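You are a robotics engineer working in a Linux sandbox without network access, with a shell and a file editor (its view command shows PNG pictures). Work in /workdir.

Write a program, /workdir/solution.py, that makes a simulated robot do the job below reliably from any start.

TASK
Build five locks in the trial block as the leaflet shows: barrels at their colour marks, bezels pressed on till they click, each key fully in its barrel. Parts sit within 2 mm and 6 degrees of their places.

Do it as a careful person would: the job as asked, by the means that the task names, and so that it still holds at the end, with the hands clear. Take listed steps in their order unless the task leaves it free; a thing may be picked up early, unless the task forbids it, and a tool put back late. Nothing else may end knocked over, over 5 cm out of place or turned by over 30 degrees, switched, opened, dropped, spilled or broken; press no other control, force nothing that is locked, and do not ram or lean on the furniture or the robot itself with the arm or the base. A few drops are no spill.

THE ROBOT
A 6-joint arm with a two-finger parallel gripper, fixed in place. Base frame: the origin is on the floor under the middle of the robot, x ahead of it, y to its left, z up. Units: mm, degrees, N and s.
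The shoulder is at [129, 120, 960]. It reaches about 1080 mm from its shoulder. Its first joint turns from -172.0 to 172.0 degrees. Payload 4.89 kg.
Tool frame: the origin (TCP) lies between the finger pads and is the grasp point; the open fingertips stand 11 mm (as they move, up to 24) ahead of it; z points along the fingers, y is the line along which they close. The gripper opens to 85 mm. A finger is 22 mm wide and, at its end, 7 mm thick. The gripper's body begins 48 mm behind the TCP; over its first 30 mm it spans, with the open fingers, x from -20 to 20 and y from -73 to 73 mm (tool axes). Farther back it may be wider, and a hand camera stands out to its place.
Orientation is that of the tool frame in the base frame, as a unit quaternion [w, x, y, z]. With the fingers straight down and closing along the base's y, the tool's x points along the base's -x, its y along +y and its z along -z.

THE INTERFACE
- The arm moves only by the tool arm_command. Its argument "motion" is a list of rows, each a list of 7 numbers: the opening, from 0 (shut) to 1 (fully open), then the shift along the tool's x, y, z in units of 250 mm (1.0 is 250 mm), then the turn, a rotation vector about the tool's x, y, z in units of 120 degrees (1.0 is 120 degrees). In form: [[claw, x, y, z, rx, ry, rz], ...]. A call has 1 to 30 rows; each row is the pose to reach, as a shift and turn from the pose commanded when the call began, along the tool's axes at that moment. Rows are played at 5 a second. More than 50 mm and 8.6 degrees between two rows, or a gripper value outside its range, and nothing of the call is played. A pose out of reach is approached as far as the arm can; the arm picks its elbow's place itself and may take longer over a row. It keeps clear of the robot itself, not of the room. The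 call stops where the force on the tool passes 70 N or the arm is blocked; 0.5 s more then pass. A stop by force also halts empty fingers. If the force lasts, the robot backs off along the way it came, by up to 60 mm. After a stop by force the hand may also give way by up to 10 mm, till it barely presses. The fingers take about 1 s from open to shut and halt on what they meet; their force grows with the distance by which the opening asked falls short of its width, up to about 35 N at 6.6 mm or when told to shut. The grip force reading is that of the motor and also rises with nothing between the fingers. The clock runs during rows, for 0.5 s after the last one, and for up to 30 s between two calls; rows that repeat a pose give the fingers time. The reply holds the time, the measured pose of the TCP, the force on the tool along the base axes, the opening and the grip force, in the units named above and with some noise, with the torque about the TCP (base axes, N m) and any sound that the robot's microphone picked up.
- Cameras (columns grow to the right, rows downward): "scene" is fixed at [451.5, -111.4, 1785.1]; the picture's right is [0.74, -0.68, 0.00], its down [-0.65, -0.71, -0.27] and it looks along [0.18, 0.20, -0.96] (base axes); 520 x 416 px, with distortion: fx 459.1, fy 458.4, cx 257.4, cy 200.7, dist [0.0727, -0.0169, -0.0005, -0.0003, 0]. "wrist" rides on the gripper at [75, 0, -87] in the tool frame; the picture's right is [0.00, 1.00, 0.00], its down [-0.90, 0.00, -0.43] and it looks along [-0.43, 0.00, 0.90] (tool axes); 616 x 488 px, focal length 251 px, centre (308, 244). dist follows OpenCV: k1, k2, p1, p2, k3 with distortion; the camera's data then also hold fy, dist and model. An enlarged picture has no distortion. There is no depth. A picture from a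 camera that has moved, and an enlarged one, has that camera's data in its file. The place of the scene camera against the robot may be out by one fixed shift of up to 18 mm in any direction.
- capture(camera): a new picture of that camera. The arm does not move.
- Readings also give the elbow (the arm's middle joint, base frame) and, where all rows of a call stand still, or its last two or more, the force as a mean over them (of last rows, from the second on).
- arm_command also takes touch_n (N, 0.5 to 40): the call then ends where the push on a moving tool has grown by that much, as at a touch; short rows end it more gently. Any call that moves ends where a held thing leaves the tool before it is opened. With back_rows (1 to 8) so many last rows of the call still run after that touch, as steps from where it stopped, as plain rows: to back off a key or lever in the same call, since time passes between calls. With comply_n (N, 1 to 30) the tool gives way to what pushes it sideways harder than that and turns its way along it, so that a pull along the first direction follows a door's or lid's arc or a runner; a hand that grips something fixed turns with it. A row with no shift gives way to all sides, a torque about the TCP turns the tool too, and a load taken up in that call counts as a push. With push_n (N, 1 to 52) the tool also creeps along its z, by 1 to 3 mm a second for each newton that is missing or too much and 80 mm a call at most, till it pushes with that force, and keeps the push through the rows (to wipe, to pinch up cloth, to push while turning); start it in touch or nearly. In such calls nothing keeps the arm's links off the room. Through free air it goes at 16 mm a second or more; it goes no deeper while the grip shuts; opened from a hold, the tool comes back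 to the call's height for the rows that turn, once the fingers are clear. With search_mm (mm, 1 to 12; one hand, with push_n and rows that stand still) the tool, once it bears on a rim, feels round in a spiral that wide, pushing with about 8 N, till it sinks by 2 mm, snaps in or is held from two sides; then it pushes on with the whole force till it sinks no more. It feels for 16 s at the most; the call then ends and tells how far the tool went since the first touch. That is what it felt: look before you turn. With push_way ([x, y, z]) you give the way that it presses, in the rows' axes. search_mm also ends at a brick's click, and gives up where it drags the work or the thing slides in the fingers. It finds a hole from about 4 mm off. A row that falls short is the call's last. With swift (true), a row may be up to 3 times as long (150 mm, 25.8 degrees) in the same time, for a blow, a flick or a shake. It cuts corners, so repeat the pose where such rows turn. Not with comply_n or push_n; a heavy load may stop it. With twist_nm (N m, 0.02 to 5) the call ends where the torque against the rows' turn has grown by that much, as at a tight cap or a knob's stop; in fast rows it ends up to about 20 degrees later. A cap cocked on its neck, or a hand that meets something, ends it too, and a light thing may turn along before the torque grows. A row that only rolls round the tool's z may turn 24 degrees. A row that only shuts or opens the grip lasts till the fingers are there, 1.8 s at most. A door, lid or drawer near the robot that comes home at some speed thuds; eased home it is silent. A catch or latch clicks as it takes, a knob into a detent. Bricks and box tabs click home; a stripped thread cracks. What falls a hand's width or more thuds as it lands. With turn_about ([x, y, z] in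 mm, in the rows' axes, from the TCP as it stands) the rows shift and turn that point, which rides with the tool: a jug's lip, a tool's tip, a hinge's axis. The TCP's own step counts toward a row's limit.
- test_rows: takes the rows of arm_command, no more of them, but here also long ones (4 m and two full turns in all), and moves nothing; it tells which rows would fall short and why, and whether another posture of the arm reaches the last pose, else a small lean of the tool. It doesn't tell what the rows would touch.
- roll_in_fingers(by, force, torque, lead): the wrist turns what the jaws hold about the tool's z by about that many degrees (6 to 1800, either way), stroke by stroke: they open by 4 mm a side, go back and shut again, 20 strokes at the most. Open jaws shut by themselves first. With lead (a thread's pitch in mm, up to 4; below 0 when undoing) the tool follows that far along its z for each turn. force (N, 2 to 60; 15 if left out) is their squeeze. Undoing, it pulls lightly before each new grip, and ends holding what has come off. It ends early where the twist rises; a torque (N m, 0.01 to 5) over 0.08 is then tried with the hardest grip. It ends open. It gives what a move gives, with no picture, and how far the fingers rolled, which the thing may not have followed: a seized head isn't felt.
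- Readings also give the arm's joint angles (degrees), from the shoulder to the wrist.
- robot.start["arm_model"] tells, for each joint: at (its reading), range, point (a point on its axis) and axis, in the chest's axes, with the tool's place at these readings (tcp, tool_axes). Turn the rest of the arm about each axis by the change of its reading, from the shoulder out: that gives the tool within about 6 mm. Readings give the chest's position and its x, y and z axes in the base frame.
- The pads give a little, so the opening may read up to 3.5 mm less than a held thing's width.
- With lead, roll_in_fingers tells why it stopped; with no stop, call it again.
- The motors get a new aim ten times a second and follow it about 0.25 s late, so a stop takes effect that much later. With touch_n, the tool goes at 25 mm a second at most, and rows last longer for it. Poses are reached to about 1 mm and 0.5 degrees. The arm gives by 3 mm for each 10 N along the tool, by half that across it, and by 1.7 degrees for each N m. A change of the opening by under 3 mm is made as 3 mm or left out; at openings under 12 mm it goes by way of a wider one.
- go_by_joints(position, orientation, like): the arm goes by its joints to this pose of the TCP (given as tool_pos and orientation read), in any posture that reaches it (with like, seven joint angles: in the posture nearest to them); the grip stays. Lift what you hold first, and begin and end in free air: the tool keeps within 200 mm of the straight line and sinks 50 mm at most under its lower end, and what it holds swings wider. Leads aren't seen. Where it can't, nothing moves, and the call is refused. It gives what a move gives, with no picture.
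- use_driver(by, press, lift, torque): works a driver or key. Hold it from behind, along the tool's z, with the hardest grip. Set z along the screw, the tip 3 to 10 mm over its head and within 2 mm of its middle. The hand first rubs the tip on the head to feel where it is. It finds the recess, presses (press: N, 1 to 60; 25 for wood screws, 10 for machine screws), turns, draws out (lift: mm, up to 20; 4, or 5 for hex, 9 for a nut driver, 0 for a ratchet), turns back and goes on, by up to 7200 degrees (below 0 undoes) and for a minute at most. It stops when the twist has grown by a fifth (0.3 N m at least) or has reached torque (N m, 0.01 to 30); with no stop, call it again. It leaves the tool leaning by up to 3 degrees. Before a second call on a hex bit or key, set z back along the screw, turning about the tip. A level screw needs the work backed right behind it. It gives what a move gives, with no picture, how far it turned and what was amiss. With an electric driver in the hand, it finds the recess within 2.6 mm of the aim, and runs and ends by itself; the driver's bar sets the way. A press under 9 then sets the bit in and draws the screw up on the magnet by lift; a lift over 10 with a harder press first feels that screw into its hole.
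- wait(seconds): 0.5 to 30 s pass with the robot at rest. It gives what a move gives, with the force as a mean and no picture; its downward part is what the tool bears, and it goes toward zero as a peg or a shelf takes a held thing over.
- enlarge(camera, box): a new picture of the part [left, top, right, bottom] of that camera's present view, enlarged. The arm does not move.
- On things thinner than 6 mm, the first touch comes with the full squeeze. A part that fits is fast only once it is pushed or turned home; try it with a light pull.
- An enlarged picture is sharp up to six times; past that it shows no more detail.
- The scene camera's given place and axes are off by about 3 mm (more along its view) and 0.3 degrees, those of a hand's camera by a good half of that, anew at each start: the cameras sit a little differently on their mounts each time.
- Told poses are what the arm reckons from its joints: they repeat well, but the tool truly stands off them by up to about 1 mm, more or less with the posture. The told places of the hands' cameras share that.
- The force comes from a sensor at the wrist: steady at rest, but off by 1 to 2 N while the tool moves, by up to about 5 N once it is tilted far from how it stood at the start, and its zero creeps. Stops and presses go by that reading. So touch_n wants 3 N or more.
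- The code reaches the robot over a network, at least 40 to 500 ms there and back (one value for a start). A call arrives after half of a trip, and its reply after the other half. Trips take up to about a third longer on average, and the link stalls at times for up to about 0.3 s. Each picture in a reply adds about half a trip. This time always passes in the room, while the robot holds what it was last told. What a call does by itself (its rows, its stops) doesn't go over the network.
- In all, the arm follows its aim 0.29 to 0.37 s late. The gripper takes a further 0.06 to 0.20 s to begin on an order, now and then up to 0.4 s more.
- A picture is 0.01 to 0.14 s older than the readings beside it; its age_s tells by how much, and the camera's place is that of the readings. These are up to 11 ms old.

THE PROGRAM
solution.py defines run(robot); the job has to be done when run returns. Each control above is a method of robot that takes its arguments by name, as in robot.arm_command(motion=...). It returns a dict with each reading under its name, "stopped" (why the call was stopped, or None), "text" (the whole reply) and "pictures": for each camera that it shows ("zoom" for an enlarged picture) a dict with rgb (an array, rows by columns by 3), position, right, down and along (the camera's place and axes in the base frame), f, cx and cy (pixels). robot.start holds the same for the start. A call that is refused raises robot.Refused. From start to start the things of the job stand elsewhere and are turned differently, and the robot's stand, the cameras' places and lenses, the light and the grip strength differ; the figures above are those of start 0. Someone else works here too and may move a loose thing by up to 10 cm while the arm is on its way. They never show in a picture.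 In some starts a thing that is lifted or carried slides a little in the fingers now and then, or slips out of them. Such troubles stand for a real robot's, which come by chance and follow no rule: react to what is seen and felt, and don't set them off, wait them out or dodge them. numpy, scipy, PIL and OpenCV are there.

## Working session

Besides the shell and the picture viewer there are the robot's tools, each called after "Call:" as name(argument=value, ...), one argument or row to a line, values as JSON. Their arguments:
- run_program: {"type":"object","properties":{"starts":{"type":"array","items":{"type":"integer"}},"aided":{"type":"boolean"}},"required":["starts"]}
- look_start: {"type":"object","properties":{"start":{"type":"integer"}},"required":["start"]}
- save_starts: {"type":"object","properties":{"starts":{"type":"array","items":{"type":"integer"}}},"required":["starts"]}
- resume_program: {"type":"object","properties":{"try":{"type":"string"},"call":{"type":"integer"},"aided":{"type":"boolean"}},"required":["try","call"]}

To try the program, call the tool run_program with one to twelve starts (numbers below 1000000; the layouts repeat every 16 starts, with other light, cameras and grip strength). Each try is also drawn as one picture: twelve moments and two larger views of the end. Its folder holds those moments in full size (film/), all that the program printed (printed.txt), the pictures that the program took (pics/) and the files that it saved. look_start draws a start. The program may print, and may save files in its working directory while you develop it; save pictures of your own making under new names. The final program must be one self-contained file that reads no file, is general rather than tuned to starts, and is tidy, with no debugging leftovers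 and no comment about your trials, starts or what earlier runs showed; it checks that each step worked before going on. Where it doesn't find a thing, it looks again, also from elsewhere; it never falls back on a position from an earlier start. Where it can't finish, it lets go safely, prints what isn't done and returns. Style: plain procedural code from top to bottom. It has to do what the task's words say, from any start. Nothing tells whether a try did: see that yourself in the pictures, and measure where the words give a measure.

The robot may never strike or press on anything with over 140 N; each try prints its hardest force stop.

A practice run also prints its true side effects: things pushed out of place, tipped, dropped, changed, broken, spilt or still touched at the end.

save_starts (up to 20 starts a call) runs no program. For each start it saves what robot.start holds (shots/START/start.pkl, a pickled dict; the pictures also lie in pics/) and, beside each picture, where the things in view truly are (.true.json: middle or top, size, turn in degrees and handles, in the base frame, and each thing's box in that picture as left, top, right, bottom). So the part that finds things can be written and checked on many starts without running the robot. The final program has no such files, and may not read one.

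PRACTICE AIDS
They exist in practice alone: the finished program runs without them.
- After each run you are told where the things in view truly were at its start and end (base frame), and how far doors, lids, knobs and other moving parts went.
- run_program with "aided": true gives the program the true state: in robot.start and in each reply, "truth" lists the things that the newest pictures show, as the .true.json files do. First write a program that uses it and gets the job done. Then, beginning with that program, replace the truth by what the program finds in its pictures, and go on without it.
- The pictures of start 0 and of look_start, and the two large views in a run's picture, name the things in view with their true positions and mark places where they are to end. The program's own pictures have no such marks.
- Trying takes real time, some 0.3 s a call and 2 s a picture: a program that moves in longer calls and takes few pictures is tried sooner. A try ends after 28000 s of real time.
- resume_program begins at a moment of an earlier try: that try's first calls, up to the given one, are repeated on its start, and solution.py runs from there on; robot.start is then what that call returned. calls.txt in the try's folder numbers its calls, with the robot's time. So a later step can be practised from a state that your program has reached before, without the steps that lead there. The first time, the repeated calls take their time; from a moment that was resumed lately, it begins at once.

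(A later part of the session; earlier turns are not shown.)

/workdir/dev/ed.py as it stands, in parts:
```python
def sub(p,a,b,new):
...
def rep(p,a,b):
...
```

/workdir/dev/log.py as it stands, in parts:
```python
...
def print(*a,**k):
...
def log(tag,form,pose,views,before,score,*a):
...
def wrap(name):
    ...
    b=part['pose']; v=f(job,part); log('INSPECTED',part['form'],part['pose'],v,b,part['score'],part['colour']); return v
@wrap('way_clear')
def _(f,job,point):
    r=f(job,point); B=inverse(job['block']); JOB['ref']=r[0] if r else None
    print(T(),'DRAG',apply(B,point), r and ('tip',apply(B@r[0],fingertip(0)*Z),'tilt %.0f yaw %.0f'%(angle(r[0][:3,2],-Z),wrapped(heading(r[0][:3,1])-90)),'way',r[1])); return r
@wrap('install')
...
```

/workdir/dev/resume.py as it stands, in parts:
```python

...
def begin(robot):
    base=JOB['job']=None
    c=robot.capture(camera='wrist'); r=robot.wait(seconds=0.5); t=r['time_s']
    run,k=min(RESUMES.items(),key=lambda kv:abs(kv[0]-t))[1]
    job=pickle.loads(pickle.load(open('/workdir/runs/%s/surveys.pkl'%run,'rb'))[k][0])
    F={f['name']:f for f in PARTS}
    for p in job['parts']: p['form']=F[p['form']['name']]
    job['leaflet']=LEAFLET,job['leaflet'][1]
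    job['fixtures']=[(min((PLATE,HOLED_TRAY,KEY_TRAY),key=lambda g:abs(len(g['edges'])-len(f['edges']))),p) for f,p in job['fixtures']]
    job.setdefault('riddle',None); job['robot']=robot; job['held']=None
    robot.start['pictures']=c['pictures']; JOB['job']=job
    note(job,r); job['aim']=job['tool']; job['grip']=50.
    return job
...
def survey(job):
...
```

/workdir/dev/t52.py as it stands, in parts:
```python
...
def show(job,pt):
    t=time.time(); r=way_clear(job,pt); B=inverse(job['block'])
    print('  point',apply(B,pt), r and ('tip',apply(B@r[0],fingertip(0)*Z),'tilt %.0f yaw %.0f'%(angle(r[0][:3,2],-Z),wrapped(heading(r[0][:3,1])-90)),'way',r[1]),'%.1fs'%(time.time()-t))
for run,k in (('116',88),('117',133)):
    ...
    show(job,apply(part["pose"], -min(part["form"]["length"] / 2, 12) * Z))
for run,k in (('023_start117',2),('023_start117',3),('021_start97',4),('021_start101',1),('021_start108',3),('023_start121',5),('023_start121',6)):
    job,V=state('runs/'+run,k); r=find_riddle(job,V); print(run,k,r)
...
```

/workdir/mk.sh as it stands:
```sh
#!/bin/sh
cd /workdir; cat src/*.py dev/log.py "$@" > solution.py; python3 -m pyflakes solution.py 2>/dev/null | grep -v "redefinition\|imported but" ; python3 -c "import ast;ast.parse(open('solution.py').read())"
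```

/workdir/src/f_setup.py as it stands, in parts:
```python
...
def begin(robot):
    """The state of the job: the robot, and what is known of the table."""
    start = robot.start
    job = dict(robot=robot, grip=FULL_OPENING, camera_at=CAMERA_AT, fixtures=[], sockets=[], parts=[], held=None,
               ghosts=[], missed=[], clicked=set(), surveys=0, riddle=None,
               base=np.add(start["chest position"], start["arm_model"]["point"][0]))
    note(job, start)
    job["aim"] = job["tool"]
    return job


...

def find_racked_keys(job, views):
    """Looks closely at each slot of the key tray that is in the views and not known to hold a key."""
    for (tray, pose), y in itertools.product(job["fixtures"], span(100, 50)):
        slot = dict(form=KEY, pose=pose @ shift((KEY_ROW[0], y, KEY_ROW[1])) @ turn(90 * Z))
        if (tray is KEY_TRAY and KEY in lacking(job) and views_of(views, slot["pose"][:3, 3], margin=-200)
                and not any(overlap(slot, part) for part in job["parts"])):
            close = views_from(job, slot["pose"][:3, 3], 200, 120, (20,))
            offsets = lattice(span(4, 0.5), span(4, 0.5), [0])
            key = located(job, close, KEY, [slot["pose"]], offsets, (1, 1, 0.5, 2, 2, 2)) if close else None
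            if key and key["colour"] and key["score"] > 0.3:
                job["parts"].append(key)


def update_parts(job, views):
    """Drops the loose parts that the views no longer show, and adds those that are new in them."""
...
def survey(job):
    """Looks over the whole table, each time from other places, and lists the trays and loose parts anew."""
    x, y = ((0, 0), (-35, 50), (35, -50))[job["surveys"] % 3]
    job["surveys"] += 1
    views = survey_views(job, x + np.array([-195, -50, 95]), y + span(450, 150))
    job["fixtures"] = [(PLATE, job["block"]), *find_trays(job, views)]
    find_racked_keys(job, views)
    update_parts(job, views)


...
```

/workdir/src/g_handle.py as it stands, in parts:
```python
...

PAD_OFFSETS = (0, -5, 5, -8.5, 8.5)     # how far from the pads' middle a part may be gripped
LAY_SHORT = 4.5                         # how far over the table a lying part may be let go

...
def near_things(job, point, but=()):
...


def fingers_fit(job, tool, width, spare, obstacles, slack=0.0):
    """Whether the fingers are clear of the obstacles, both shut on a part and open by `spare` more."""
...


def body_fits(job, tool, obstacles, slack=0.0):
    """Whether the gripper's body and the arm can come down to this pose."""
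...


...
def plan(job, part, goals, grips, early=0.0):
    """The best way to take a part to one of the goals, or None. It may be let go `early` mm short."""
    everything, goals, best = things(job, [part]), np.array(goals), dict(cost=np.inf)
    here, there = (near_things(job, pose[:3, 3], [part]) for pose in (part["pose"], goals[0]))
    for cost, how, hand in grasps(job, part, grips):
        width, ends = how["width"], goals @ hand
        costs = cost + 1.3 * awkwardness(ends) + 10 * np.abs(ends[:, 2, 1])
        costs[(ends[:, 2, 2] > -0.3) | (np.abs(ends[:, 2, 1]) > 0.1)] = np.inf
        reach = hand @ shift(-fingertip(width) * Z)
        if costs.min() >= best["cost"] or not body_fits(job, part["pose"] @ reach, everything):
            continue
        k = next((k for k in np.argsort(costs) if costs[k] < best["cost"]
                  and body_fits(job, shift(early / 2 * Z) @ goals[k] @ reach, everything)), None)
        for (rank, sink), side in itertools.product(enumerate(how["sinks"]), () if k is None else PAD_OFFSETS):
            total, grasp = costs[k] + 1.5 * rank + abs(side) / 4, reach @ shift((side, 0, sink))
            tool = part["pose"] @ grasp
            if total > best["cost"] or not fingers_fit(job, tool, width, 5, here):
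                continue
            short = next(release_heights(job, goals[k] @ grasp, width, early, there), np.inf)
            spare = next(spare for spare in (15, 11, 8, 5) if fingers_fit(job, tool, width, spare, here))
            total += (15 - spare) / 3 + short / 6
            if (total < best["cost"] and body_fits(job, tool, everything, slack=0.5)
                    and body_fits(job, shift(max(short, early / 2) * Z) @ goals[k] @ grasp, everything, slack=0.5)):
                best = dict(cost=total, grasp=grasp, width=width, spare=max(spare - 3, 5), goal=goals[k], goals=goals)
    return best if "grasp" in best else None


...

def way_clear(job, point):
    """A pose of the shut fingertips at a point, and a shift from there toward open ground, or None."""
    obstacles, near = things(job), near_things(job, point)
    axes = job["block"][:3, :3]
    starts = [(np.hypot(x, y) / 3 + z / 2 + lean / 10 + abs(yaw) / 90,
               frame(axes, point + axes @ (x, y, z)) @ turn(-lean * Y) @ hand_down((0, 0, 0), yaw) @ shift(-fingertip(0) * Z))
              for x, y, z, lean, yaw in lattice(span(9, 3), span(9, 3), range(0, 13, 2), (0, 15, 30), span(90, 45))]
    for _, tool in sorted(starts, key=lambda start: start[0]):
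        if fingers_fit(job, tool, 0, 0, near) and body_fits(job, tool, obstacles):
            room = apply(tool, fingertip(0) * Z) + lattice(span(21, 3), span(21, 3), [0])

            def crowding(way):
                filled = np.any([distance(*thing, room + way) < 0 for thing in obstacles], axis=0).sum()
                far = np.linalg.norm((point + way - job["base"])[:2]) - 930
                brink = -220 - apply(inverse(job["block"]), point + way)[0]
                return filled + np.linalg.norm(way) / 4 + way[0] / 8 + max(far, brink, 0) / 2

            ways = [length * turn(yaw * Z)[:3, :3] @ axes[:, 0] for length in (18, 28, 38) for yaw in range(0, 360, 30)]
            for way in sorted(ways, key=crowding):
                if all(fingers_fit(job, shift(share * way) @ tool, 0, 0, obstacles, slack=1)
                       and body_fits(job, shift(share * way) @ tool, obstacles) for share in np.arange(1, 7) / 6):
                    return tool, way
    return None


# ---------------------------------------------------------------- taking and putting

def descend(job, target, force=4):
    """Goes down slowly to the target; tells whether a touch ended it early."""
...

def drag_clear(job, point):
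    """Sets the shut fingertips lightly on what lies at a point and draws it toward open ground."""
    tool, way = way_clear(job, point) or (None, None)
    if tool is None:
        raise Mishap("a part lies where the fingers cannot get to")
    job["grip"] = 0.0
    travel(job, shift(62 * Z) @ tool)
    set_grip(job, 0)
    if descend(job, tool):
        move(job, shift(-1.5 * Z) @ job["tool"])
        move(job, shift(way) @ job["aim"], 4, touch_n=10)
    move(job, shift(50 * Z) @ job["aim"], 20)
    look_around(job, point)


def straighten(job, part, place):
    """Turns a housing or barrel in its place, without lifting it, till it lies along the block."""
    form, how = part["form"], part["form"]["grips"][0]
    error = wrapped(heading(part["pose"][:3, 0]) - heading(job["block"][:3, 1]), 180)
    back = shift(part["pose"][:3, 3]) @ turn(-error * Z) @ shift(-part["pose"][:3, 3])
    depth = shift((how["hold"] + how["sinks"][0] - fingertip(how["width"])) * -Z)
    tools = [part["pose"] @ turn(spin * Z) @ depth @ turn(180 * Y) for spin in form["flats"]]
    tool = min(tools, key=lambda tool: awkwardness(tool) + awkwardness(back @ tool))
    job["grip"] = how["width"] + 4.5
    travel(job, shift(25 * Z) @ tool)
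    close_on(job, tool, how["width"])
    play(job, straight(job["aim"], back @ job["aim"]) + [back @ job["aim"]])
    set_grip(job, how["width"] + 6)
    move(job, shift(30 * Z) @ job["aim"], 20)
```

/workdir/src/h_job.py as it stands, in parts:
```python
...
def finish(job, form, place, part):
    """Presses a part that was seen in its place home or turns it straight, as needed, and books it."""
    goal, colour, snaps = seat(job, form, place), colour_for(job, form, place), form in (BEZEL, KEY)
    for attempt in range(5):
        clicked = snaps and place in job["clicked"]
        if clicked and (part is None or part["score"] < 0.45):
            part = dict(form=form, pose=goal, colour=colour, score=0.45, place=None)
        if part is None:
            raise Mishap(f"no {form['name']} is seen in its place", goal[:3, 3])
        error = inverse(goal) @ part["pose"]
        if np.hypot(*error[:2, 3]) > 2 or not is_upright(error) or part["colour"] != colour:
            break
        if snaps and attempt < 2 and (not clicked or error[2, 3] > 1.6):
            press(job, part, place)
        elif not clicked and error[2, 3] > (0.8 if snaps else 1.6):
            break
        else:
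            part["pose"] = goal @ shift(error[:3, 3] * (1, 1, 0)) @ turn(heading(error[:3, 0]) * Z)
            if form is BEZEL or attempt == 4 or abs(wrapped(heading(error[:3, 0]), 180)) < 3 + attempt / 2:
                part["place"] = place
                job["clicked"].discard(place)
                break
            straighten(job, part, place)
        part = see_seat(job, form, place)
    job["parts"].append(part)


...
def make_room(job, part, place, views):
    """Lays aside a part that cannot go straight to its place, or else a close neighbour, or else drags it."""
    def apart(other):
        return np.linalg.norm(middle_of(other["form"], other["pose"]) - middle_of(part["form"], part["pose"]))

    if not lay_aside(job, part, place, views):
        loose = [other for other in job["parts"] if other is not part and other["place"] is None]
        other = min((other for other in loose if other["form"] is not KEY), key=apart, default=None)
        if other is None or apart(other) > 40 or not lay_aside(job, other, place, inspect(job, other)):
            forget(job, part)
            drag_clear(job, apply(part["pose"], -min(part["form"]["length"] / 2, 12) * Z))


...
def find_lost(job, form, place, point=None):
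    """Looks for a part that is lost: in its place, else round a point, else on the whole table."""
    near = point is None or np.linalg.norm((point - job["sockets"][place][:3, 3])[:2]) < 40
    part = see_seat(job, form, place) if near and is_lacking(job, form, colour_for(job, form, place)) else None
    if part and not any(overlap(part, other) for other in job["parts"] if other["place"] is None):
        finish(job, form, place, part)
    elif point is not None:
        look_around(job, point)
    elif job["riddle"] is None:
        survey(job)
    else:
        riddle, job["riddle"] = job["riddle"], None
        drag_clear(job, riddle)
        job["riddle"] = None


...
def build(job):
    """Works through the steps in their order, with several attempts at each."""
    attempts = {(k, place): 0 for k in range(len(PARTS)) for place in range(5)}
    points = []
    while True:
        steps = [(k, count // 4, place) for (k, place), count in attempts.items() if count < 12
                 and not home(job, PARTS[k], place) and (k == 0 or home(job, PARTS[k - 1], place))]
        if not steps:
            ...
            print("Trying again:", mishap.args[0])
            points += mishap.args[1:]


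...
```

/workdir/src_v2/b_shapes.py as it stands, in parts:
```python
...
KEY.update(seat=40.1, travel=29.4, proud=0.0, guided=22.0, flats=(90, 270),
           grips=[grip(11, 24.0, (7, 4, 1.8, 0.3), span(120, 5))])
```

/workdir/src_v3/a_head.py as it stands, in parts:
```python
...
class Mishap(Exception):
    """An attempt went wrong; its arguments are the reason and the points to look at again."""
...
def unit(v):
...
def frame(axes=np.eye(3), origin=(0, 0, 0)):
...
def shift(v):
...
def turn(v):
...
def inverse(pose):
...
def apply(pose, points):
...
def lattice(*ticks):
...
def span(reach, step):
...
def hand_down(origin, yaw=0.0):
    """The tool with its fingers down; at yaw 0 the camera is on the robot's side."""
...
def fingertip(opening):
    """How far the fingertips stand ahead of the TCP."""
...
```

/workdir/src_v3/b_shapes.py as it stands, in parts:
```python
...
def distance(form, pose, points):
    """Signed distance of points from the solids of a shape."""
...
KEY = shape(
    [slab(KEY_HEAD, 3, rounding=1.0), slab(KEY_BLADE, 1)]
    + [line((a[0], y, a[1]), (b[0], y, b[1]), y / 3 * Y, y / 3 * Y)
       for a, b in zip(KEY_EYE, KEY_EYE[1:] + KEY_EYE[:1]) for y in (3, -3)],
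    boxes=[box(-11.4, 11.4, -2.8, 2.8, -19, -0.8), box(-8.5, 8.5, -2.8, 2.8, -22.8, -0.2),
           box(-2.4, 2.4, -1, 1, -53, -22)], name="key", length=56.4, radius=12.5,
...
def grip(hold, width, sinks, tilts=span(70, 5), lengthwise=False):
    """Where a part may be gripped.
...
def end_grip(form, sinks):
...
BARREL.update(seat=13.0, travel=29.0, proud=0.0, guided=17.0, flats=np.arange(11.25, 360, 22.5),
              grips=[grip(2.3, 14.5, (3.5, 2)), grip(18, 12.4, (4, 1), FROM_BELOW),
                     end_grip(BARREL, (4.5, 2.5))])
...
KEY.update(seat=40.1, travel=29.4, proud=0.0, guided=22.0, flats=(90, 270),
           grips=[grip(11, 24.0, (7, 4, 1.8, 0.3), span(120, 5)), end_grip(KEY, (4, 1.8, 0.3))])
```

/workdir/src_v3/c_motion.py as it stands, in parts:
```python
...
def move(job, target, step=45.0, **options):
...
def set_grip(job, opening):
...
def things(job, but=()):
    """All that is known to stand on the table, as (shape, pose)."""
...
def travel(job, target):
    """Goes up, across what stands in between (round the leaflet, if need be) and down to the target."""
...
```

```bash
cd /workdir && grep -v "peak\|NONE$" runs/025_start117/trace.txt | cut -c1-185 | grep -v "down insert\|push \|target\|held key\|down press" | head -70
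```

```text
 715 SURVEY 5 views 43s gone new lacking ['key']
 715 == key 1
 749 #0   see_seat NONE key [ 865.6 -116.7  814.9] d [0. 0. 0.] turn [0. 0. 0.] tilt 0.0 yaw 90.0 score 0.00
 749 DRAG [-10. -24.  16.] ('tip', array([-13., -27.,  16.]), 'tilt 0 yaw 45', 'way', array([-28.,   0.,   0.]))
      down drag_clear [ 0.2 -0.2 22.3] [0.0, 0.3, 1.6] TOUCH
 786 SURVEY 6 views 50s gone new lacking ['key']
 786 == key 1
 819 #1   see_seat NONE key [ 865.6 -116.7  814.9] d [0. 0. 0.] turn [0. 0. 0.] tilt 0.0 yaw 90.0 score 0.00
 883 SURVEY 21 views 67s gone new lacking ['key']
 883 == key 1
 916 #2   see_seat NONE key [ 865.6 -116.7  814.9] d [0. 0. 0.] turn [0. 0. 0.] tilt 0.0 yaw 90.0 score 0.00
 916 DRAG [-10. -24.  16.] ('tip', array([-13., -27.,  16.]), 'tilt 0 yaw 45', 'way', array([-28.,   0.,   0.]))
      down drag_clear [-0.2 -0.5 20.9] [0.3, 0.4, 1.7] TOUCH
 952 SURVEY 6 views 47s gone new lacking ['key']
 952 == key 1
 986 #3   see_seat NONE key [ 865.6 -116.7  814.9] d [0. 0. 0.] turn [0. 0. 0.] tilt 0.0 yaw 90.0 score 0.00
1048 SURVEY 20 views 82s gone new lacking ['key']
1048 == key 2
1081 #5   INSPECTED key [ 770.7 -188.9  805.2] d [-0.4 -0.1 -0.1] turn [-0.  -0.   0.2] tilt 2.0 yaw 87.6 score 0.73 green
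      plan 0.0s cost 0.4 spare 12 w 24 pick tilt 2 yaw -2 put tilt 0 yaw -0 [-0.   0.   5.8]
1084 #6   pick key [ 770.9 -188.9  805.2] d [ 0.1 -0.  -0. ] turn [-0.1 -0.1 -0.3] tilt 2.1 yaw 87.3 score 0.72 green
      shut 24.3
1109 #8   see_seat key [865.6 -60.5 815.1] d [-0.   0.2  0.1] turn [-0.1  0.1 -0.3] tilt 0.2 yaw 89.7 score 0.70 green
1109 == key 3
1114 #10  INSPECTED key [ 763.7 -338.6  805.3] d [-1.2 -0.4  0.1] turn [-0.  -0.1  0.4] tilt 1.9 yaw 87.7 score 0.74 yellow
      plan 0.0s cost 0.4 spare 12 w 24 pick tilt 2 yaw -2 put tilt 0 yaw -0 [-0.   0.   5.8]
1116 #11  pick key [ 763.9 -338.7  805.3] d [ 0.1 -0.   0. ] turn [-0.3 -0.1 -0.7] tilt 2.1 yaw 87.0 score 0.70 yellow
      shut 24.3
1144 #13  see_seat key [865.6  -4.8 815.1] d [-0.1 -0.1  0.1] turn [ 0.1 -0.2  0.3] tilt 0.2 yaw -89.7 score 0.66 yellow
1144 == key 4
1149 #15  INSPECTED key [ 768.6 -238.9  805. ] d [-0.5 -0.5 -0.3] turn [-0.2 -0.  -0.2] tilt 1.8 yaw 87.1 score 0.68 red
      plan 0.0s cost 0.4 spare 12 w 24 pick tilt 2 yaw -3 put tilt 0 yaw -0 [-0.   0.   5.8]
1151 #16  pick key [ 768.7 -239.   805. ] d [ 0.2 -0.1 -0. ] turn [-0.  -0.1  0.4] tilt 1.9 yaw 87.5 score 0.70 red
      shut 24.3
1178 #18  see_seat key [865.6  50.7 815.2] d [-0.1 -0.6  0.2] turn [-0.8  0.  -0.1] tilt 0.8 yaw 89.9 score 0.65 red
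1178 == key 1
1183 #19  see_seat NONE key [ 865.6 -116.7  814.9] d [0. 0. 0.] turn [0. 0. 0.] tilt 0.0 yaw 90.0 score 0.00
1183 DRAG [-16. -20.  16.] ('tip', array([-19., -20.,  16.]), 'tilt 0 yaw 45', 'way', array([-18.,   0.,   0.]))
      down drag_clear [ 0.2 -0.2 22.3] [-0.1, -0.7, 1.1] TOUCH
1223 SURVEY 6 views 43s gone new lacking ['key']
1223 == key 1
1256 #20  see_seat NONE key [ 865.6 -116.7  814.9] d [0. 0. 0.] turn [0. 0. 0.] tilt 0.0 yaw 90.0 score 0.00
1320 SURVEY 20 views 50s gone new lacking ['key']
1320 == key 1
1354 #21  see_seat NONE key [ 865.6 -116.7  814.9] d [0. 0. 0.] turn [0. 0. 0.] tilt 0.0 yaw 90.0 score 0.00
1354 DRAG [  2. -26.  16.] ('tip', array([  5., -29.,  20.]), 'tilt 0 yaw -90', 'way', array([-38.,   0.,   0.]))
      down drag_clear [0.1 0.4 0.4] [1.0, 0.0, 0.6] 
1406 SURVEY 6 views 10s gone new keyb0.77/89[844. -70. 757.] lacking []
1406 == key 1
1420 #23  INSPECTED key [856.2 -95.5 756.3] d [ 0.1  0.2 -0.9] turn [ 1.4  0.6 -1.5] tilt 90.2 yaw 24.9 score 0.75 blue
1420 DRAG [-14.4 -23.9  15.5] ('tip', array([-14.4, -26.9,  15.5]), 'tilt 0 yaw 45', 'way', array([-28.,   0.,   0.]))
      down drag_clear [0.7 0.1 2.3] [-0.2, 0.4, 1.5] TOUCH
1463 SURVEY 6 views 8s gone new keyb0.77/89[821. -71. 756.] lacking []
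1463 == key 1
1475 #25  INSPECTED key [832.6 -96.1 756.2] d [-0.1  0.1  0.2] turn [ 0.1  0.2 -1.4] tilt 89.4 yaw 24.9 score 0.76 blue
      plan 0.1s cost 23.9 spare 12 w 24 pick tilt 43 yaw 90 put tilt 45 yaw -0 [-16.3   0.   15.7]
      plan 1.8s cost 13.9 spare 12 w 56 pick tilt 1 yaw -155 put tilt 2 yaw 0 [ 5.  28.2 19. ]
1489 #26  pick key [832.5 -96.  756.2] d [-0.1  0.1  0. ] turn [0.4 0.  0. ] tilt 89.8 yaw 24.9 score 0.60 blue
1496   STOP stopped in row 2: the held thing left the tool; the commanded pose is now the measured one [] [816.4, -72.1, 777.0] 23.0 [-1.5, 1.6, 4.7]
      shut 23.0
Trying again: the fingers did not close on the part
1513 SURVEY 6 views 7s gone keyb0.76/89[821. -71. 756.] new keyb0.53/81[804. -60. 748.] lacking []
1513 == key 1
1524 #28  INSPECTED key [808.2 -87.5 752.7] d [-0.1 -0.1  0.1] turn [0.9 0.2 5. ] tilt 81.5 yaw 14.7 score 0.82 blue
      plan 0.1s cost 23.9 spare 12 w 24 pick tilt 43 yaw 90 put tilt 45 yaw -0 [-16.3   0.   15.7]
      plan 0.6s cost 16.4 spare 12 w 56 pick tilt 9 yaw -170 put tilt 2 yaw 0 [ 5.  28.2 19. ]
1535 #29  pick key [808.2 -87.4 752.8] d [0.  0.1 0.2] turn [1.  0.1 0.1] tilt 82.3 yaw 14.8 score 0.69 blue
1541   STOP stopped in row 1: the held thing left the tool; the commanded pose is now the measured one [] [797.9, -57.6, 770.3] 0.0 [0.2, 0.1, 2.1]
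      shut 0.0
Trying again: the fingers did not close on the part
```

```bash
cd /workdir && cat > /tmp/e.py <<'E'
exec(open('/workdir/dev/ed.py').read())
sub('src/g_handle.py','def way_clear','# ---------------------------------------------------------------- taking and putting','''def ways_clear(job, point):
    """Shifts that would bring what lies at a point onto open ground, the best first, with their costs."""
    obstacles, room = things(job), point + 2 * Z + lattice(span(21, 3), span(21, 3), [0])
    ways = []
    for length, yaw in itertools.product((18, 28, 38), range(0, 360, 30)):
        way = length * (job["block"] @ turn(yaw * Z))[:3, 0]
        crowding = np.any([distance(*thing, room + way) < 0 for thing in obstacles], axis=0).sum()
        too_far = np.linalg.norm((point + way - job["base"])[:2]) - 930
        near_brink = -220 - apply(inverse(job["block"]), point + way)[0]
        ways.append((crowding / 2 + length / 8 + way[0] / 16 + max(too_far, near_brink, 0) / 4, way))
    return sorted(ways, key=lambda way: way[0])


def plan_drag(job, point, behind):
    """The first and last pose of the shut fingers for a drag that begins `behind` mm short of a point, or None."""
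    obstacles, near, options = things(job), near_things(job, point), []
    for (cost, way), (on, aside, up, lean, yaw) in itertools.product(
            ways_clear(job, point)[:8], lattice((0, 4, 8), span(9, 3), (0, 2, 4, 7, 11), (0, 15, 30), (-90, -45, 0, 45))):
        tip = point + (on - behind) * unit(way) + aside * np.cross(Z, unit(way)) + up * Z
        options.append((cost + (on + abs(aside)) / 3 + up / 2 + lean / 10 + abs(yaw) / 90, tip, lean, yaw, way))
    for _, tip, lean, yaw, way in sorted(options, key=lambda option: option[0]):
        first = frame(job["block"][:3, :3], tip) @ turn(-lean * Y) @ hand_down(fingertip(0) * Z, yaw)
        path = [shift(share * (way + behind * unit(way))) @ first for share in np.linspace(0, 1, 9)]
        if (all(fingers_fit(job, tool, 0, 0, near) for tool in path)
                and all(body_fits(job, tool, obstacles) for tool in path)):
            return path[0], path[-1]
    return None


''')
sub('src/g_handle.py','def drag_clear','def straighten','''def drag_clear(job, point, sweep):
    """Moves what lies at a point toward open ground with the shut fingertips.

    They sweep it along from behind, or are set lightly on it and draw it; every third time it is the other way.
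    """
    job["drags"] += 1
    starts = (24, 0) if sweep != (job["drags"] % 3 == 0) else (0, 24)
    first, last = next(filter(None, (plan_drag(job, point, behind) for behind in starts)), (None, None))
    if first is None:
        raise Mishap("a part lies where the fingers cannot get to")
    job["grip"] = 0.0
    travel(job, shift(62 * Z) @ first)
    set_grip(job, 0)
    if descend(job, first):
        move(job, shift(-1.5 * Z) @ job["tool"])
    move(job, shift((last - first)[:3, 3]) @ job["aim"], 4, touch_n=10)
    move(job, shift(50 * Z) @ job["aim"], 20)
    look_around(job, point)


''')
rep('src/g_handle.py','PAD_OFFSETS = (0, -5, 5, -8.5, 8.5)     #','PAD_OFFSETS = (0, -5, 5, -7, 7, -8.5, 8.5)      #')
rep('src/g_handle.py','LAY_SHORT = 4.5                         #','LAY_SHORT = 4.5                                 #')
rep('src/g_handle.py','''        for (rank, sink), side in itertools.product(enumerate(how["sinks"]), () if k is None else PAD_OFFSETS):
            total, grasp = costs[k] + 1.5 * rank + abs(side) / 4, reach @ shift((side, 0, sink))
            tool = part["pose"] @ grasp
''','''        for sink, side in itertools.product(how["sinks"], () if k is None else PAD_OFFSETS):
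            shallowness = 1 - min(sink, 11 - abs(side)) / how["sinks"][0]
            total, grasp = costs[k] + 4 * shallowness + abs(side) / 8, reach @ shift((side, 0, sink))
            tool = part["pose"] @ grasp
''')
rep('src/b_shapes.py','grip(2.3, 14.5, (3.5, 2))','grip(2.3, 14.5, (5, 3.5, 2.7, 2))')
rep('src/b_shapes.py','''grips=[grip(11, 24.0, (7, 4, 1.8, 0.3), span(120, 5)), end_grip(KEY, (4, 1.8, 0.3))])''','''grips=[grip(11, 24.0, (7, 4, 1.8, 0.3), span(120, 5))])''')
rep('src/f_setup.py','surveys=0, riddle=None,','surveys=0, vain=0, drags=0, riddle=None,')
rep('src/f_setup.py','''    job["surveys"] += 1
''','''    job["surveys"], known = job["surveys"] + 1, len(job["parts"])
''')
rep('src/f_setup.py','''    find_racked_keys(job, views)
    update_parts(job, views)


def look_around''','''    find_racked_keys(job, views)
    update_parts(job, views)
    job["vain"] = 0 if len(job["parts"]) > known or job["riddle"] is not None else job["vain"] + 1


def look_around''')
rep('src/h_job.py','''            drag_clear(job, apply(part["pose"], -min(part["form"]["length"] / 2, 12) * Z))''','''            drag_clear(job, apply(part["pose"], -min(part["form"]["length"] / 2, 12) * Z), sweep=False)''')
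rep('src/h_job.py','''    elif job["riddle"] is None:
        survey(job)
    else:
        riddle, job["riddle"] = job["riddle"], None
        drag_clear(job, riddle)
        job["riddle"] = None
''','''    elif job["riddle"] is not None:
        riddle, job["riddle"] = job["riddle"], None
        drag_clear(job, riddle, sweep=True)
        job["riddle"] = None
    else:
        survey(job)
''')
rep('src/h_job.py','''    if part is None:
        return find_lost(job, form, place)
''','''    if part is None:
        return find_lost(job, form, place) if job["vain"] < 3 else None
''')
rep('src/h_job.py','if count < 12','if count < 24')
rep('src/h_job.py','''            points += mishap.args[1:]
''','''            points, job["vain"] = points + list(mishap.args[1:]), 0
''')
rep('dev/log.py',"""@wrap('way_clear')
def _(f,job,point):
    r=f(job,point); B=inverse(job['block']); JOB['ref']=r[0] if r else None""","""@wrap('plan_drag')
def _(f,job,point,behind):
    r=f(job,point,behind); B=inverse(job['block']); JOB['ref']=r[0] if r else None""")
rep('dev/log.py',"'way',r[1]))","'way',(r[1]-r[0])[:3,3]))")
rep('dev/resume.py',"job.setdefault('riddle',None);","job.setdefault('riddle',None); job['vain']=job['drags']=0;")
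rep('dev/t52.py',"""    t=time.time(); r=way_clear(job,pt); B=inverse(job['block'])
    print(""","""  for behind in (0,24):
    t=time.time(); r=plan_drag(job,pt,behind); B=inverse(job['block'])
    print(""")
rep('dev/t52.py',"'way',r[1])","'way',(r[1]-r[0])[:3,3])")
rep('dev/t52.py',"('021_start108',3),('023_start121',5),('023_start121',6)","('021_start108',3),('025_start117',7)")
E
python3 /tmp/e.py; python3 dev/t52.py 2>&1 | sed 's/array//g'; sed -n '/__name__/,$p' dev/t27.py
```

```text
runs/023_start116 False 13.19333553314209
  point [-4.51 79.3  23.93] ('tip', ([-4.51, 85.3 , 25.93]), 'tilt 0 yaw -0', 'way', ([-38.  ,   0.03,   0.  ])) 0.8s
  point [-4.51 79.3  23.93] ('tip', ([19.49, 85.3 , 25.93]), 'tilt 0 yaw -0', 'way', ([-62.  ,   0.05,   0.  ])) 0.9s
runs/023_start117 False 3.5552618503570557
  point [-19.17 -29.74  14.7 ] ('tip', ([-19.17, -29.74,  16.7 ]), 'tilt 0 yaw 45', 'way', ([-18.  ,   0.01,   0.  ])) 0.5s
  point [-19.17 -29.74  14.7 ] None 36.4s
023_start117 2 [855.59 -86.7  756.84]
  point [-10. -26.  16.] ('tip', ([-14., -26.,  16.]), 'tilt 0 yaw 45', 'way', ([-28.  ,   0.02,   0.  ])) 0.5s
  point [-10. -26.  16.] ('tip', ([ 14., -29.,  16.]), 'tilt 0 yaw -90', 'way', ([-52.  ,   0.03,   0.  ])) 0.5s
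023_start117 3 [857.59 -86.7  756.84]
  point [ -8. -26.  16.] ('tip', ([-12., -26.,  16.]), 'tilt 0 yaw 45', 'way', ([-28.  ,   0.02,   0.  ])) 0.5s
  point [ -8. -26.  16.] ('tip', ([ 16., -29.,  16.]), 'tilt 0 yaw -90', 'way', ([-52.  ,   0.03,   0.  ])) 0.6s
021_start97 4 [ 901.07 -250.04  742.07]
  point [  36. -140.    2.] ('tip', ([  37.5, -142.6,    2. ]), 'tilt 0 yaw 0', 'way', ([15.59,  9.  ,  0.  ])) 0.4s
  point [  36. -140.    2.] ('tip', ([  33.79, -161.82,    6.  ]), 'tilt 0 yaw -90', 'way', ([26.  , 45.04,  0.  ])) 8.7s
021_start101 1 [ 783.1  -116.09  750.35]
  point [-82. -56.  10.] None 13.5s
  point [-82. -56.  10.] None 13.4s
021_start108 3 [ 868.13 -172.75  741.93]
  point [-96. -12.   2.] ('tip', ([-96., -12.,   2.]), 'tilt 0 yaw -0', 'way', ([ -9.03, -15.57,   0.  ])) 0.4s
  point [-96. -12.   2.] ('tip', ([-70.72,  -7.79,   2.  ]), 'tilt 0 yaw -0', 'way', ([-45.08, -25.92,   0.  ])) 0.5s
025_start117 7 [849.59 -94.7  756.84]
  point [-16. -34.  16.] ('tip', ([-16., -31.,  16.]), 'tilt 0 yaw 45', 'way', ([-28.  ,   0.02,   0.  ])) 0.5s
  point [-16. -34.  16.] ('tip', ([  8., -28.,  20.]), 'tilt 15 yaw -90', 'way', ([-52.  ,   0.03,   0.  ])) 10.8s
if __name__=='__main__':
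    job,V=state(sys.argv[1]); update_parts(job,V)
    job['parts']=[p for p in job['parts'] if p['form'] in (KEY,BEZEL)]
    spot=list(free_spots(job))[1]; print(spot)
    for form,tilt in ((KEY,88),(HOUSING,87),(BARREL,88),(BEZEL,180),(BEZEL,90),(HOUSING,180),(BARREL,180)):
        for yaw in (0,90,180,250) if tilt<100 else (0,):
            pose=laid(form,spot,tilt,yaw)[0]
            print(form['name'],tilt,yaw,chain(job,dict(form=form,pose=pose,place=None,colour='grey'),0))
    for yaw in (0,90,200):
        pose=shift(9.5*Z)@laid(KEY,spot,88,yaw)[0]@turn(90*Z); print('edge key',chain(job,dict(form=KEY,pose=pose,place=None,colour='grey'),0))
```

```bash
cd /workdir && grep -c "plan_drag\|ways_clear" src/g_handle.py && timeout 500 python3 dev/t27.py runs/022_start59 && ./mk.sh dev/resume.py
```

```text
4
[815.22 290.51 739.13]
key 88 0 LIE c5 w24 sp12 pick 2/0 put 2/90 > HOME c22 w24 sp12 pick 43/90 put 45/-0 0.2s
key 88 90 HOME c23 w24 sp12 pick 38/90 put 50/-0 0.1s
key 88 180 HOME c26 w24 sp12 pick 43/0 put 45/180 0.0s
key 88 250 HOME c24 w24 sp12 pick 33/-110 put 55/-0 0.1s
housing 87 0 LIE c5 w19 sp12 pick 3/0 put 2/90 > UP c18 w23 sp12 pick 48/90 put 40/-0 > HOME c0 w23 sp12 pick 0/22 put 0/22 1.1s
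housing 87 90 UP c18 w23 sp12 pick 42/90 put 45/-0 > HOME c0 w23 sp12 pick 0/22 put 0/22 0.4s
housing 87 180 UP c16 w23 sp12 pick 47/0 put 40/0 > HOME c0 w23 sp12 pick 0/22 put 0/22 0.2s
housing 87 250 UP c18 w23 sp12 pick 37/70 put 50/-24 > HOME c0 w23 sp12 pick 0/-2 put 0/22 0.3s
barrel 88 0 LIE c5 w12 sp12 pick 2/0 put 2/90 > HOME c20 w14 sp12 pick 48/90 put 40/-0 0.6s
barrel 88 90 HOME c20 w14 sp12 pick 43/90 put 45/-0 0.2s
barrel 88 180 HOME c25 w14 sp12 pick 43/0 put 45/180 0.2s
barrel 88 250 HOME c22 w14 sp12 pick 38/-110 put 50/-0 0.2s
bezel 180 0 LIE c20 w28 sp12 pick 45/0 put 47/-90 > HOME c20 w28 sp12 pick 44/90 put 45/-0 3.1s
bezel 90 0 LIE c1 w28 sp12 pick 0/0 put 2/90 > HOME c17 w28 sp12 pick 48/90 put 40/-0 0.9s
bezel 90 90 HOME c18 w28 sp12 pick 45/90 put 45/-0 0.3s
bezel 90 180 HOME c18 w28 sp12 pick 45/0 put 45/78 0.2s
bezel 90 250 HOME c19 w28 sp12 pick 40/-110 put 50/-0 0.3s
housing 180 0 LIE c25 w19 sp12 pick 50/22 put 42/-90 > UP c18 w23 sp12 pick 48/90 put 40/0 > HOME c0 w23 sp12 pick 0/-4 put 0/-23 1.1s
barrel 180 0 LIE c23 w12 sp12 pick 45/-11 put 47/90 > HOME c21 w14 sp12 pick 38/-90 put 50/12 3.9s
edge key LIE NONE 1.5s
edge key LIE NONE 1.8s
edge key LIE NONE 1.3s
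```

Call:
resume_program(
  try="023_start117",
  call=458,
)

```text
start 117: the program ran to its end; ended at 1053 s after 184 calls; force stops 0; side effects: none; picture: runs/026_start117/film.png
truly, at the start (base frame, mm): lock housing middle [601.0, -39.0, 752.0], turned 126.0 degrees; red barrel middle [728.0, 56.0, 764.0], turned 29.0 degrees; lock housing middle [647.0, 180.0, 752.0], turned 13.0 degrees; yellow barrel middle [701.0, 304.0, 756.0], turned -84.0 degrees; lock housing middle [777.0, -68.0, 752.0], turned -12.0 degrees; green barrel middle [721.0, -66.0, 756.0], turned -9.0 degrees; lock housing middle [910.0, 122.0, 752.0], turned -21.0 degrees; blue barrel middle [625.0, 134.0, 756.0], turned -140.0 degrees; lock housing middle [854.0, 168.0, 752.0], turned -21.0 degrees; white barrel middle [736.0, 184.0, 764.0], turned 40.0 degrees; chrome bezel middle [733.0, -136.0, 753.0], turned -58.0 degrees; red trial key middle [769.0, -237.0, 776.0], turned -93.0 degrees; chrome bezel middle [642.0, -170.0, 745.0], turned 104.0 degrees; yellow trial key middle [764.0, -337.0, 776.0], turned -93.0 degrees; chrome bezel middle [636.0, -278.0, 745.0], turned -96.0 degrees; green trial key middle [771.0, -187.0, 776.0], turned -93.0 degrees
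truly, at the end (base frame, mm): red barrel middle [865.0, 52.0, 771.0], turned 90.0 degrees; yellow barrel middle [865.0, -4.0, 771.0], turned -91.0 degrees; lock housing middle [865.0, -172.0, 771.0], turned -90.0 degrees; green barrel middle [865.0, -60.0, 771.0], turned -91.0 degrees; blue barrel middle [865.0, -116.0, 771.0], turned -91.0 degrees; white barrel middle [865.0, -172.0, 771.0], turned 90.0 degrees; chrome bezel middle [865.0, -172.0, 784.0], turned -57.0 degrees; red trial key middle [865.0, 52.0, 786.0], turned -90.0 degrees; chrome bezel middle [865.0, -60.0, 784.0], turned 105.0 degrees; yellow trial key middle [865.0, -4.0, 786.0], turned -90.0 degrees; chrome bezel middle [865.0, -4.0, 784.0], turned -89.0 degrees; green trial key middle [865.0, -60.0, 786.0], turned -90.0 degrees; chrome bezel middle [865.0, -116.0, 784.0], turned 178.0 degrees; blue trial key middle [865.0, -116.0, 786.0], turned 89.0 degrees; chrome bezel middle [865.0, 52.0, 784.0], turned 24.0 degrees; white trial key middle [865.0, -173.0, 786.0], turned -89.0 degrees
All five locks are built.
real 577 s
```

```bash
cd /workdir && grep -v "peak\|NONE$" runs/026_start117/trace.txt | cut -c1-175 | head -30; tail -3 solution.py | cut -c1-120
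```

```text
 716 SURVEY 5 views 46s gone new lacking ['key']
 716 == key 1
 750 #0   see_seat NONE key [ 865.6 -116.7  814.9] d [0. 0. 0.] turn [0. 0. 0.] tilt 0.0 yaw 90.0 score 0.00
 750 DRAG [-10. -24.  16.] ('tip', array([ 14., -27.,  16.]), 'tilt 0 yaw -90', 'way', array([-52.,   0.,   0.]))
      down drag_clear [ 0.2  0.3 14.2] [0.3, 0.1, 0.4] TOUCH
 789 SURVEY 6 views 9s gone new keyb0.61/91[845. -62. 756.] lacking []
 789 == key 1
 802 #2   INSPECTED key [843.3 -90.7 756.3] d [-0.2 -0.   0.2] turn [-1.3 -0.2  1.4] tilt 89.4 yaw -2.8 score 0.84 blue
 802 DRAG [-21.7 -18.   15.4] ('tip', array([-21.7, -18. ,  15.4]), 'tilt 0 yaw 45', 'way', array([-18.,   0.,   0.]))
      down drag_clear [-0.  -0.   2.6] [0.2, 0.2, 2.1] TOUCH
 842 SURVEY 6 views 12s gone new keyb0.57/90[833. -63. 757.] lacking []
 842 == key 1
 858 #4   INSPECTED key [831.  -91.5 756.6] d [ 0.1 -0.1 -0. ] turn [-0.4  0.1  2. ] tilt 89.9 yaw -3.3 score 0.82 blue
      plan 0.2s cost 22.2 spare 12 w 24 pick tilt 43 yaw 90 put tilt 45 yaw -0 [-16.3   0.   15.7]
      plan 1.1s cost 7.4 spare 12 w 24 pick tilt 1 yaw 87 put tilt 2 yaw -90 [ 4.   0.  23.5]
 869 #5   pick key [830.9 -91.5 756.5] d [-0. -0. -0.] turn [ 0.2  0.  -0. ] tilt 90.0 yaw -3.3 score 0.67 blue
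      shut 24.3
 882 #6   held key [665.3 366.9 793.1] d [-0.1 -0.3  0.6] turn [-0.2  0.1 -0.1] tilt 88.1 yaw 0.4 score 0.85 open 24.3 
      target [0. 0. 0.] short 0 tilt 2 yaw -90
      down set_down [ 0.4 -0.   1.6] [0.6, 0.1, 1.4] TOUCH
 891 == key 1
 896 #8   INSPECTED key [666.3 367.3 745.1] d [ 0.5 -0.3  0.7] turn [ 1.7 -0.4 -0.3] tilt 89.7 yaw -0.4 score 0.81 blue
      plan 0.3s cost 21.8 spare 12 w 24 pick tilt 45 yaw 90 put tilt 45 yaw -0 [-16.3   0.   14.2]
 903 #9   pick key [666.3 367.3 745.1] d [-0. -0.  0.] turn [ 0.1  0.  -0. ] tilt 89.7 yaw -0.4 score 0.66 blue
      shut 24.3
 915 #10  held key [ 867.4 -117.6  865.6] d [2.2 0.  1.2] turn [ 4.5 -0.1 -0. ] tilt 4.6 yaw 90.0 score 0.75 open 24.3 SLID
 917 #11  held key [ 865.4 -116.8  864.2] d [ 0.  -0.  -0.1] turn [-0.  -0.1 -0. ] tilt 0.3 yaw 89.9 score 0.75 open 24.3 
      target [0. 0. 0.] short 0 tilt 50 yaw 0
      down insert [-0.4  0.1 29.7] [0.0, -0.4, 0.9] TOUCH
      down insert [ 0.9 -0.5 29.6] [-0.1, 0.3, 0.2] TOUCH
    if 'first' in JOB: return _survey(job)
    JOB['first']=1; look_around(job,job['tool'][:3,3])
RESUMES={699:('023_start117',2),652:('023_start116',3)}
```

Call:
resume_program(
  try="023_start116",
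  call=445,
)

```text
start 116: the program ran to its end; ended at 968 s after 178 calls; force stops 0; side effects: none; picture: runs/027_start116/film.png
truly, at the start (base frame, mm): lock housing middle [561.0, 9.0, 752.0], turned 66.0 degrees; red barrel middle [578.0, -88.0, 756.0], turned 128.0 degrees; lock housing middle [551.0, -210.0, 752.0], turned 153.0 degrees; yellow barrel middle [630.0, 231.0, 756.0], turned 129.0 degrees; lock housing middle [775.0, 72.0, 752.0], turned -110.0 degrees; green barrel middle [664.0, -119.0, 764.0], turned 76.0 degrees; lock housing middle [700.0, 216.0, 752.0], turned -158.0 degrees; blue barrel middle [635.0, 5.0, 764.0], turned -90.0 degrees; lock housing middle [585.0, -132.0, 752.0], turned 18.0 degrees; white barrel middle [692.0, 171.0, 756.0], turned 61.0 degrees; chrome bezel middle [697.0, -165.0, 745.0], turned -165.0 degrees; red trial key middle [699.0, -333.0, 776.0], turned -95.0 degrees; chrome bezel middle [622.0, -302.0, 753.0], turned -122.0 degrees; yellow trial key middle [691.0, -433.0, 776.0], turned -95.0 degrees; chrome bezel middle [562.0, -355.0, 745.0], turned -170.0 degrees; green trial key middle [703.0, -283.0, 776.0], turned -95.0 degrees
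truly, at the end (base frame, mm): red barrel middle [815.0, -48.0, 771.0], turned 91.0 degrees; yellow barrel middle [815.0, -104.0, 771.0], turned 91.0 degrees; green barrel middle [815.0, -160.0, 771.0], turned 90.0 degrees; blue barrel middle [815.0, -216.0, 771.0], turned -89.0 degrees; lock housing middle [815.0, -272.0, 771.0], turned 92.0 degrees; white barrel middle [815.0, -272.0, 771.0], turned 91.0 degrees; chrome bezel middle [815.0, -216.0, 784.0], turned -140.0 degrees; red trial key middle [815.0, -49.0, 786.0], turned -90.0 degrees; chrome bezel middle [815.0, -160.0, 784.0], turned -109.0 degrees; yellow trial key middle [815.0, -105.0, 786.0], turned -89.0 degrees; chrome bezel middle [815.0, -48.0, 784.0], turned -13.0 degrees; green trial key middle [815.0, -161.0, 786.0], turned -90.0 degrees; chrome bezel middle [815.0, -272.0, 784.0], turned -89.0 degrees; blue trial key middle [815.0, -217.0, 786.0], turned -89.0 degrees; chrome bezel middle [815.0, -104.0, 784.0], turned -88.0 degrees; white trial key middle [815.0, -272.0, 786.0], turned -90.0 degrees
All five locks are built.
real 1231 s
```

```bash
cd /workdir && cp -r src src_v4 && ./mk.sh && wc -l src/*.py solution.py && cat mk.sh
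```

```text
   100 src/a_head.py
   225 src/b_shapes.py
   170 src/c_fit.py
   201 src/c_motion.py
    56 src/d_marks.py
   288 src/e_search.py
   119 src/f_setup.py
   427 src/g_handle.py
   218 src/h_job.py
  1907 solution.py
  3711 total
#!/bin/sh
cd /workdir; cat src/*.py dev/log.py "$@" > solution.py; python3 -m pyflakes solution.py 2>/dev/null | grep -v "redefinition\|imported but" ; python3 -c "import ast;ast.parse(open('solution.py').read())"
```

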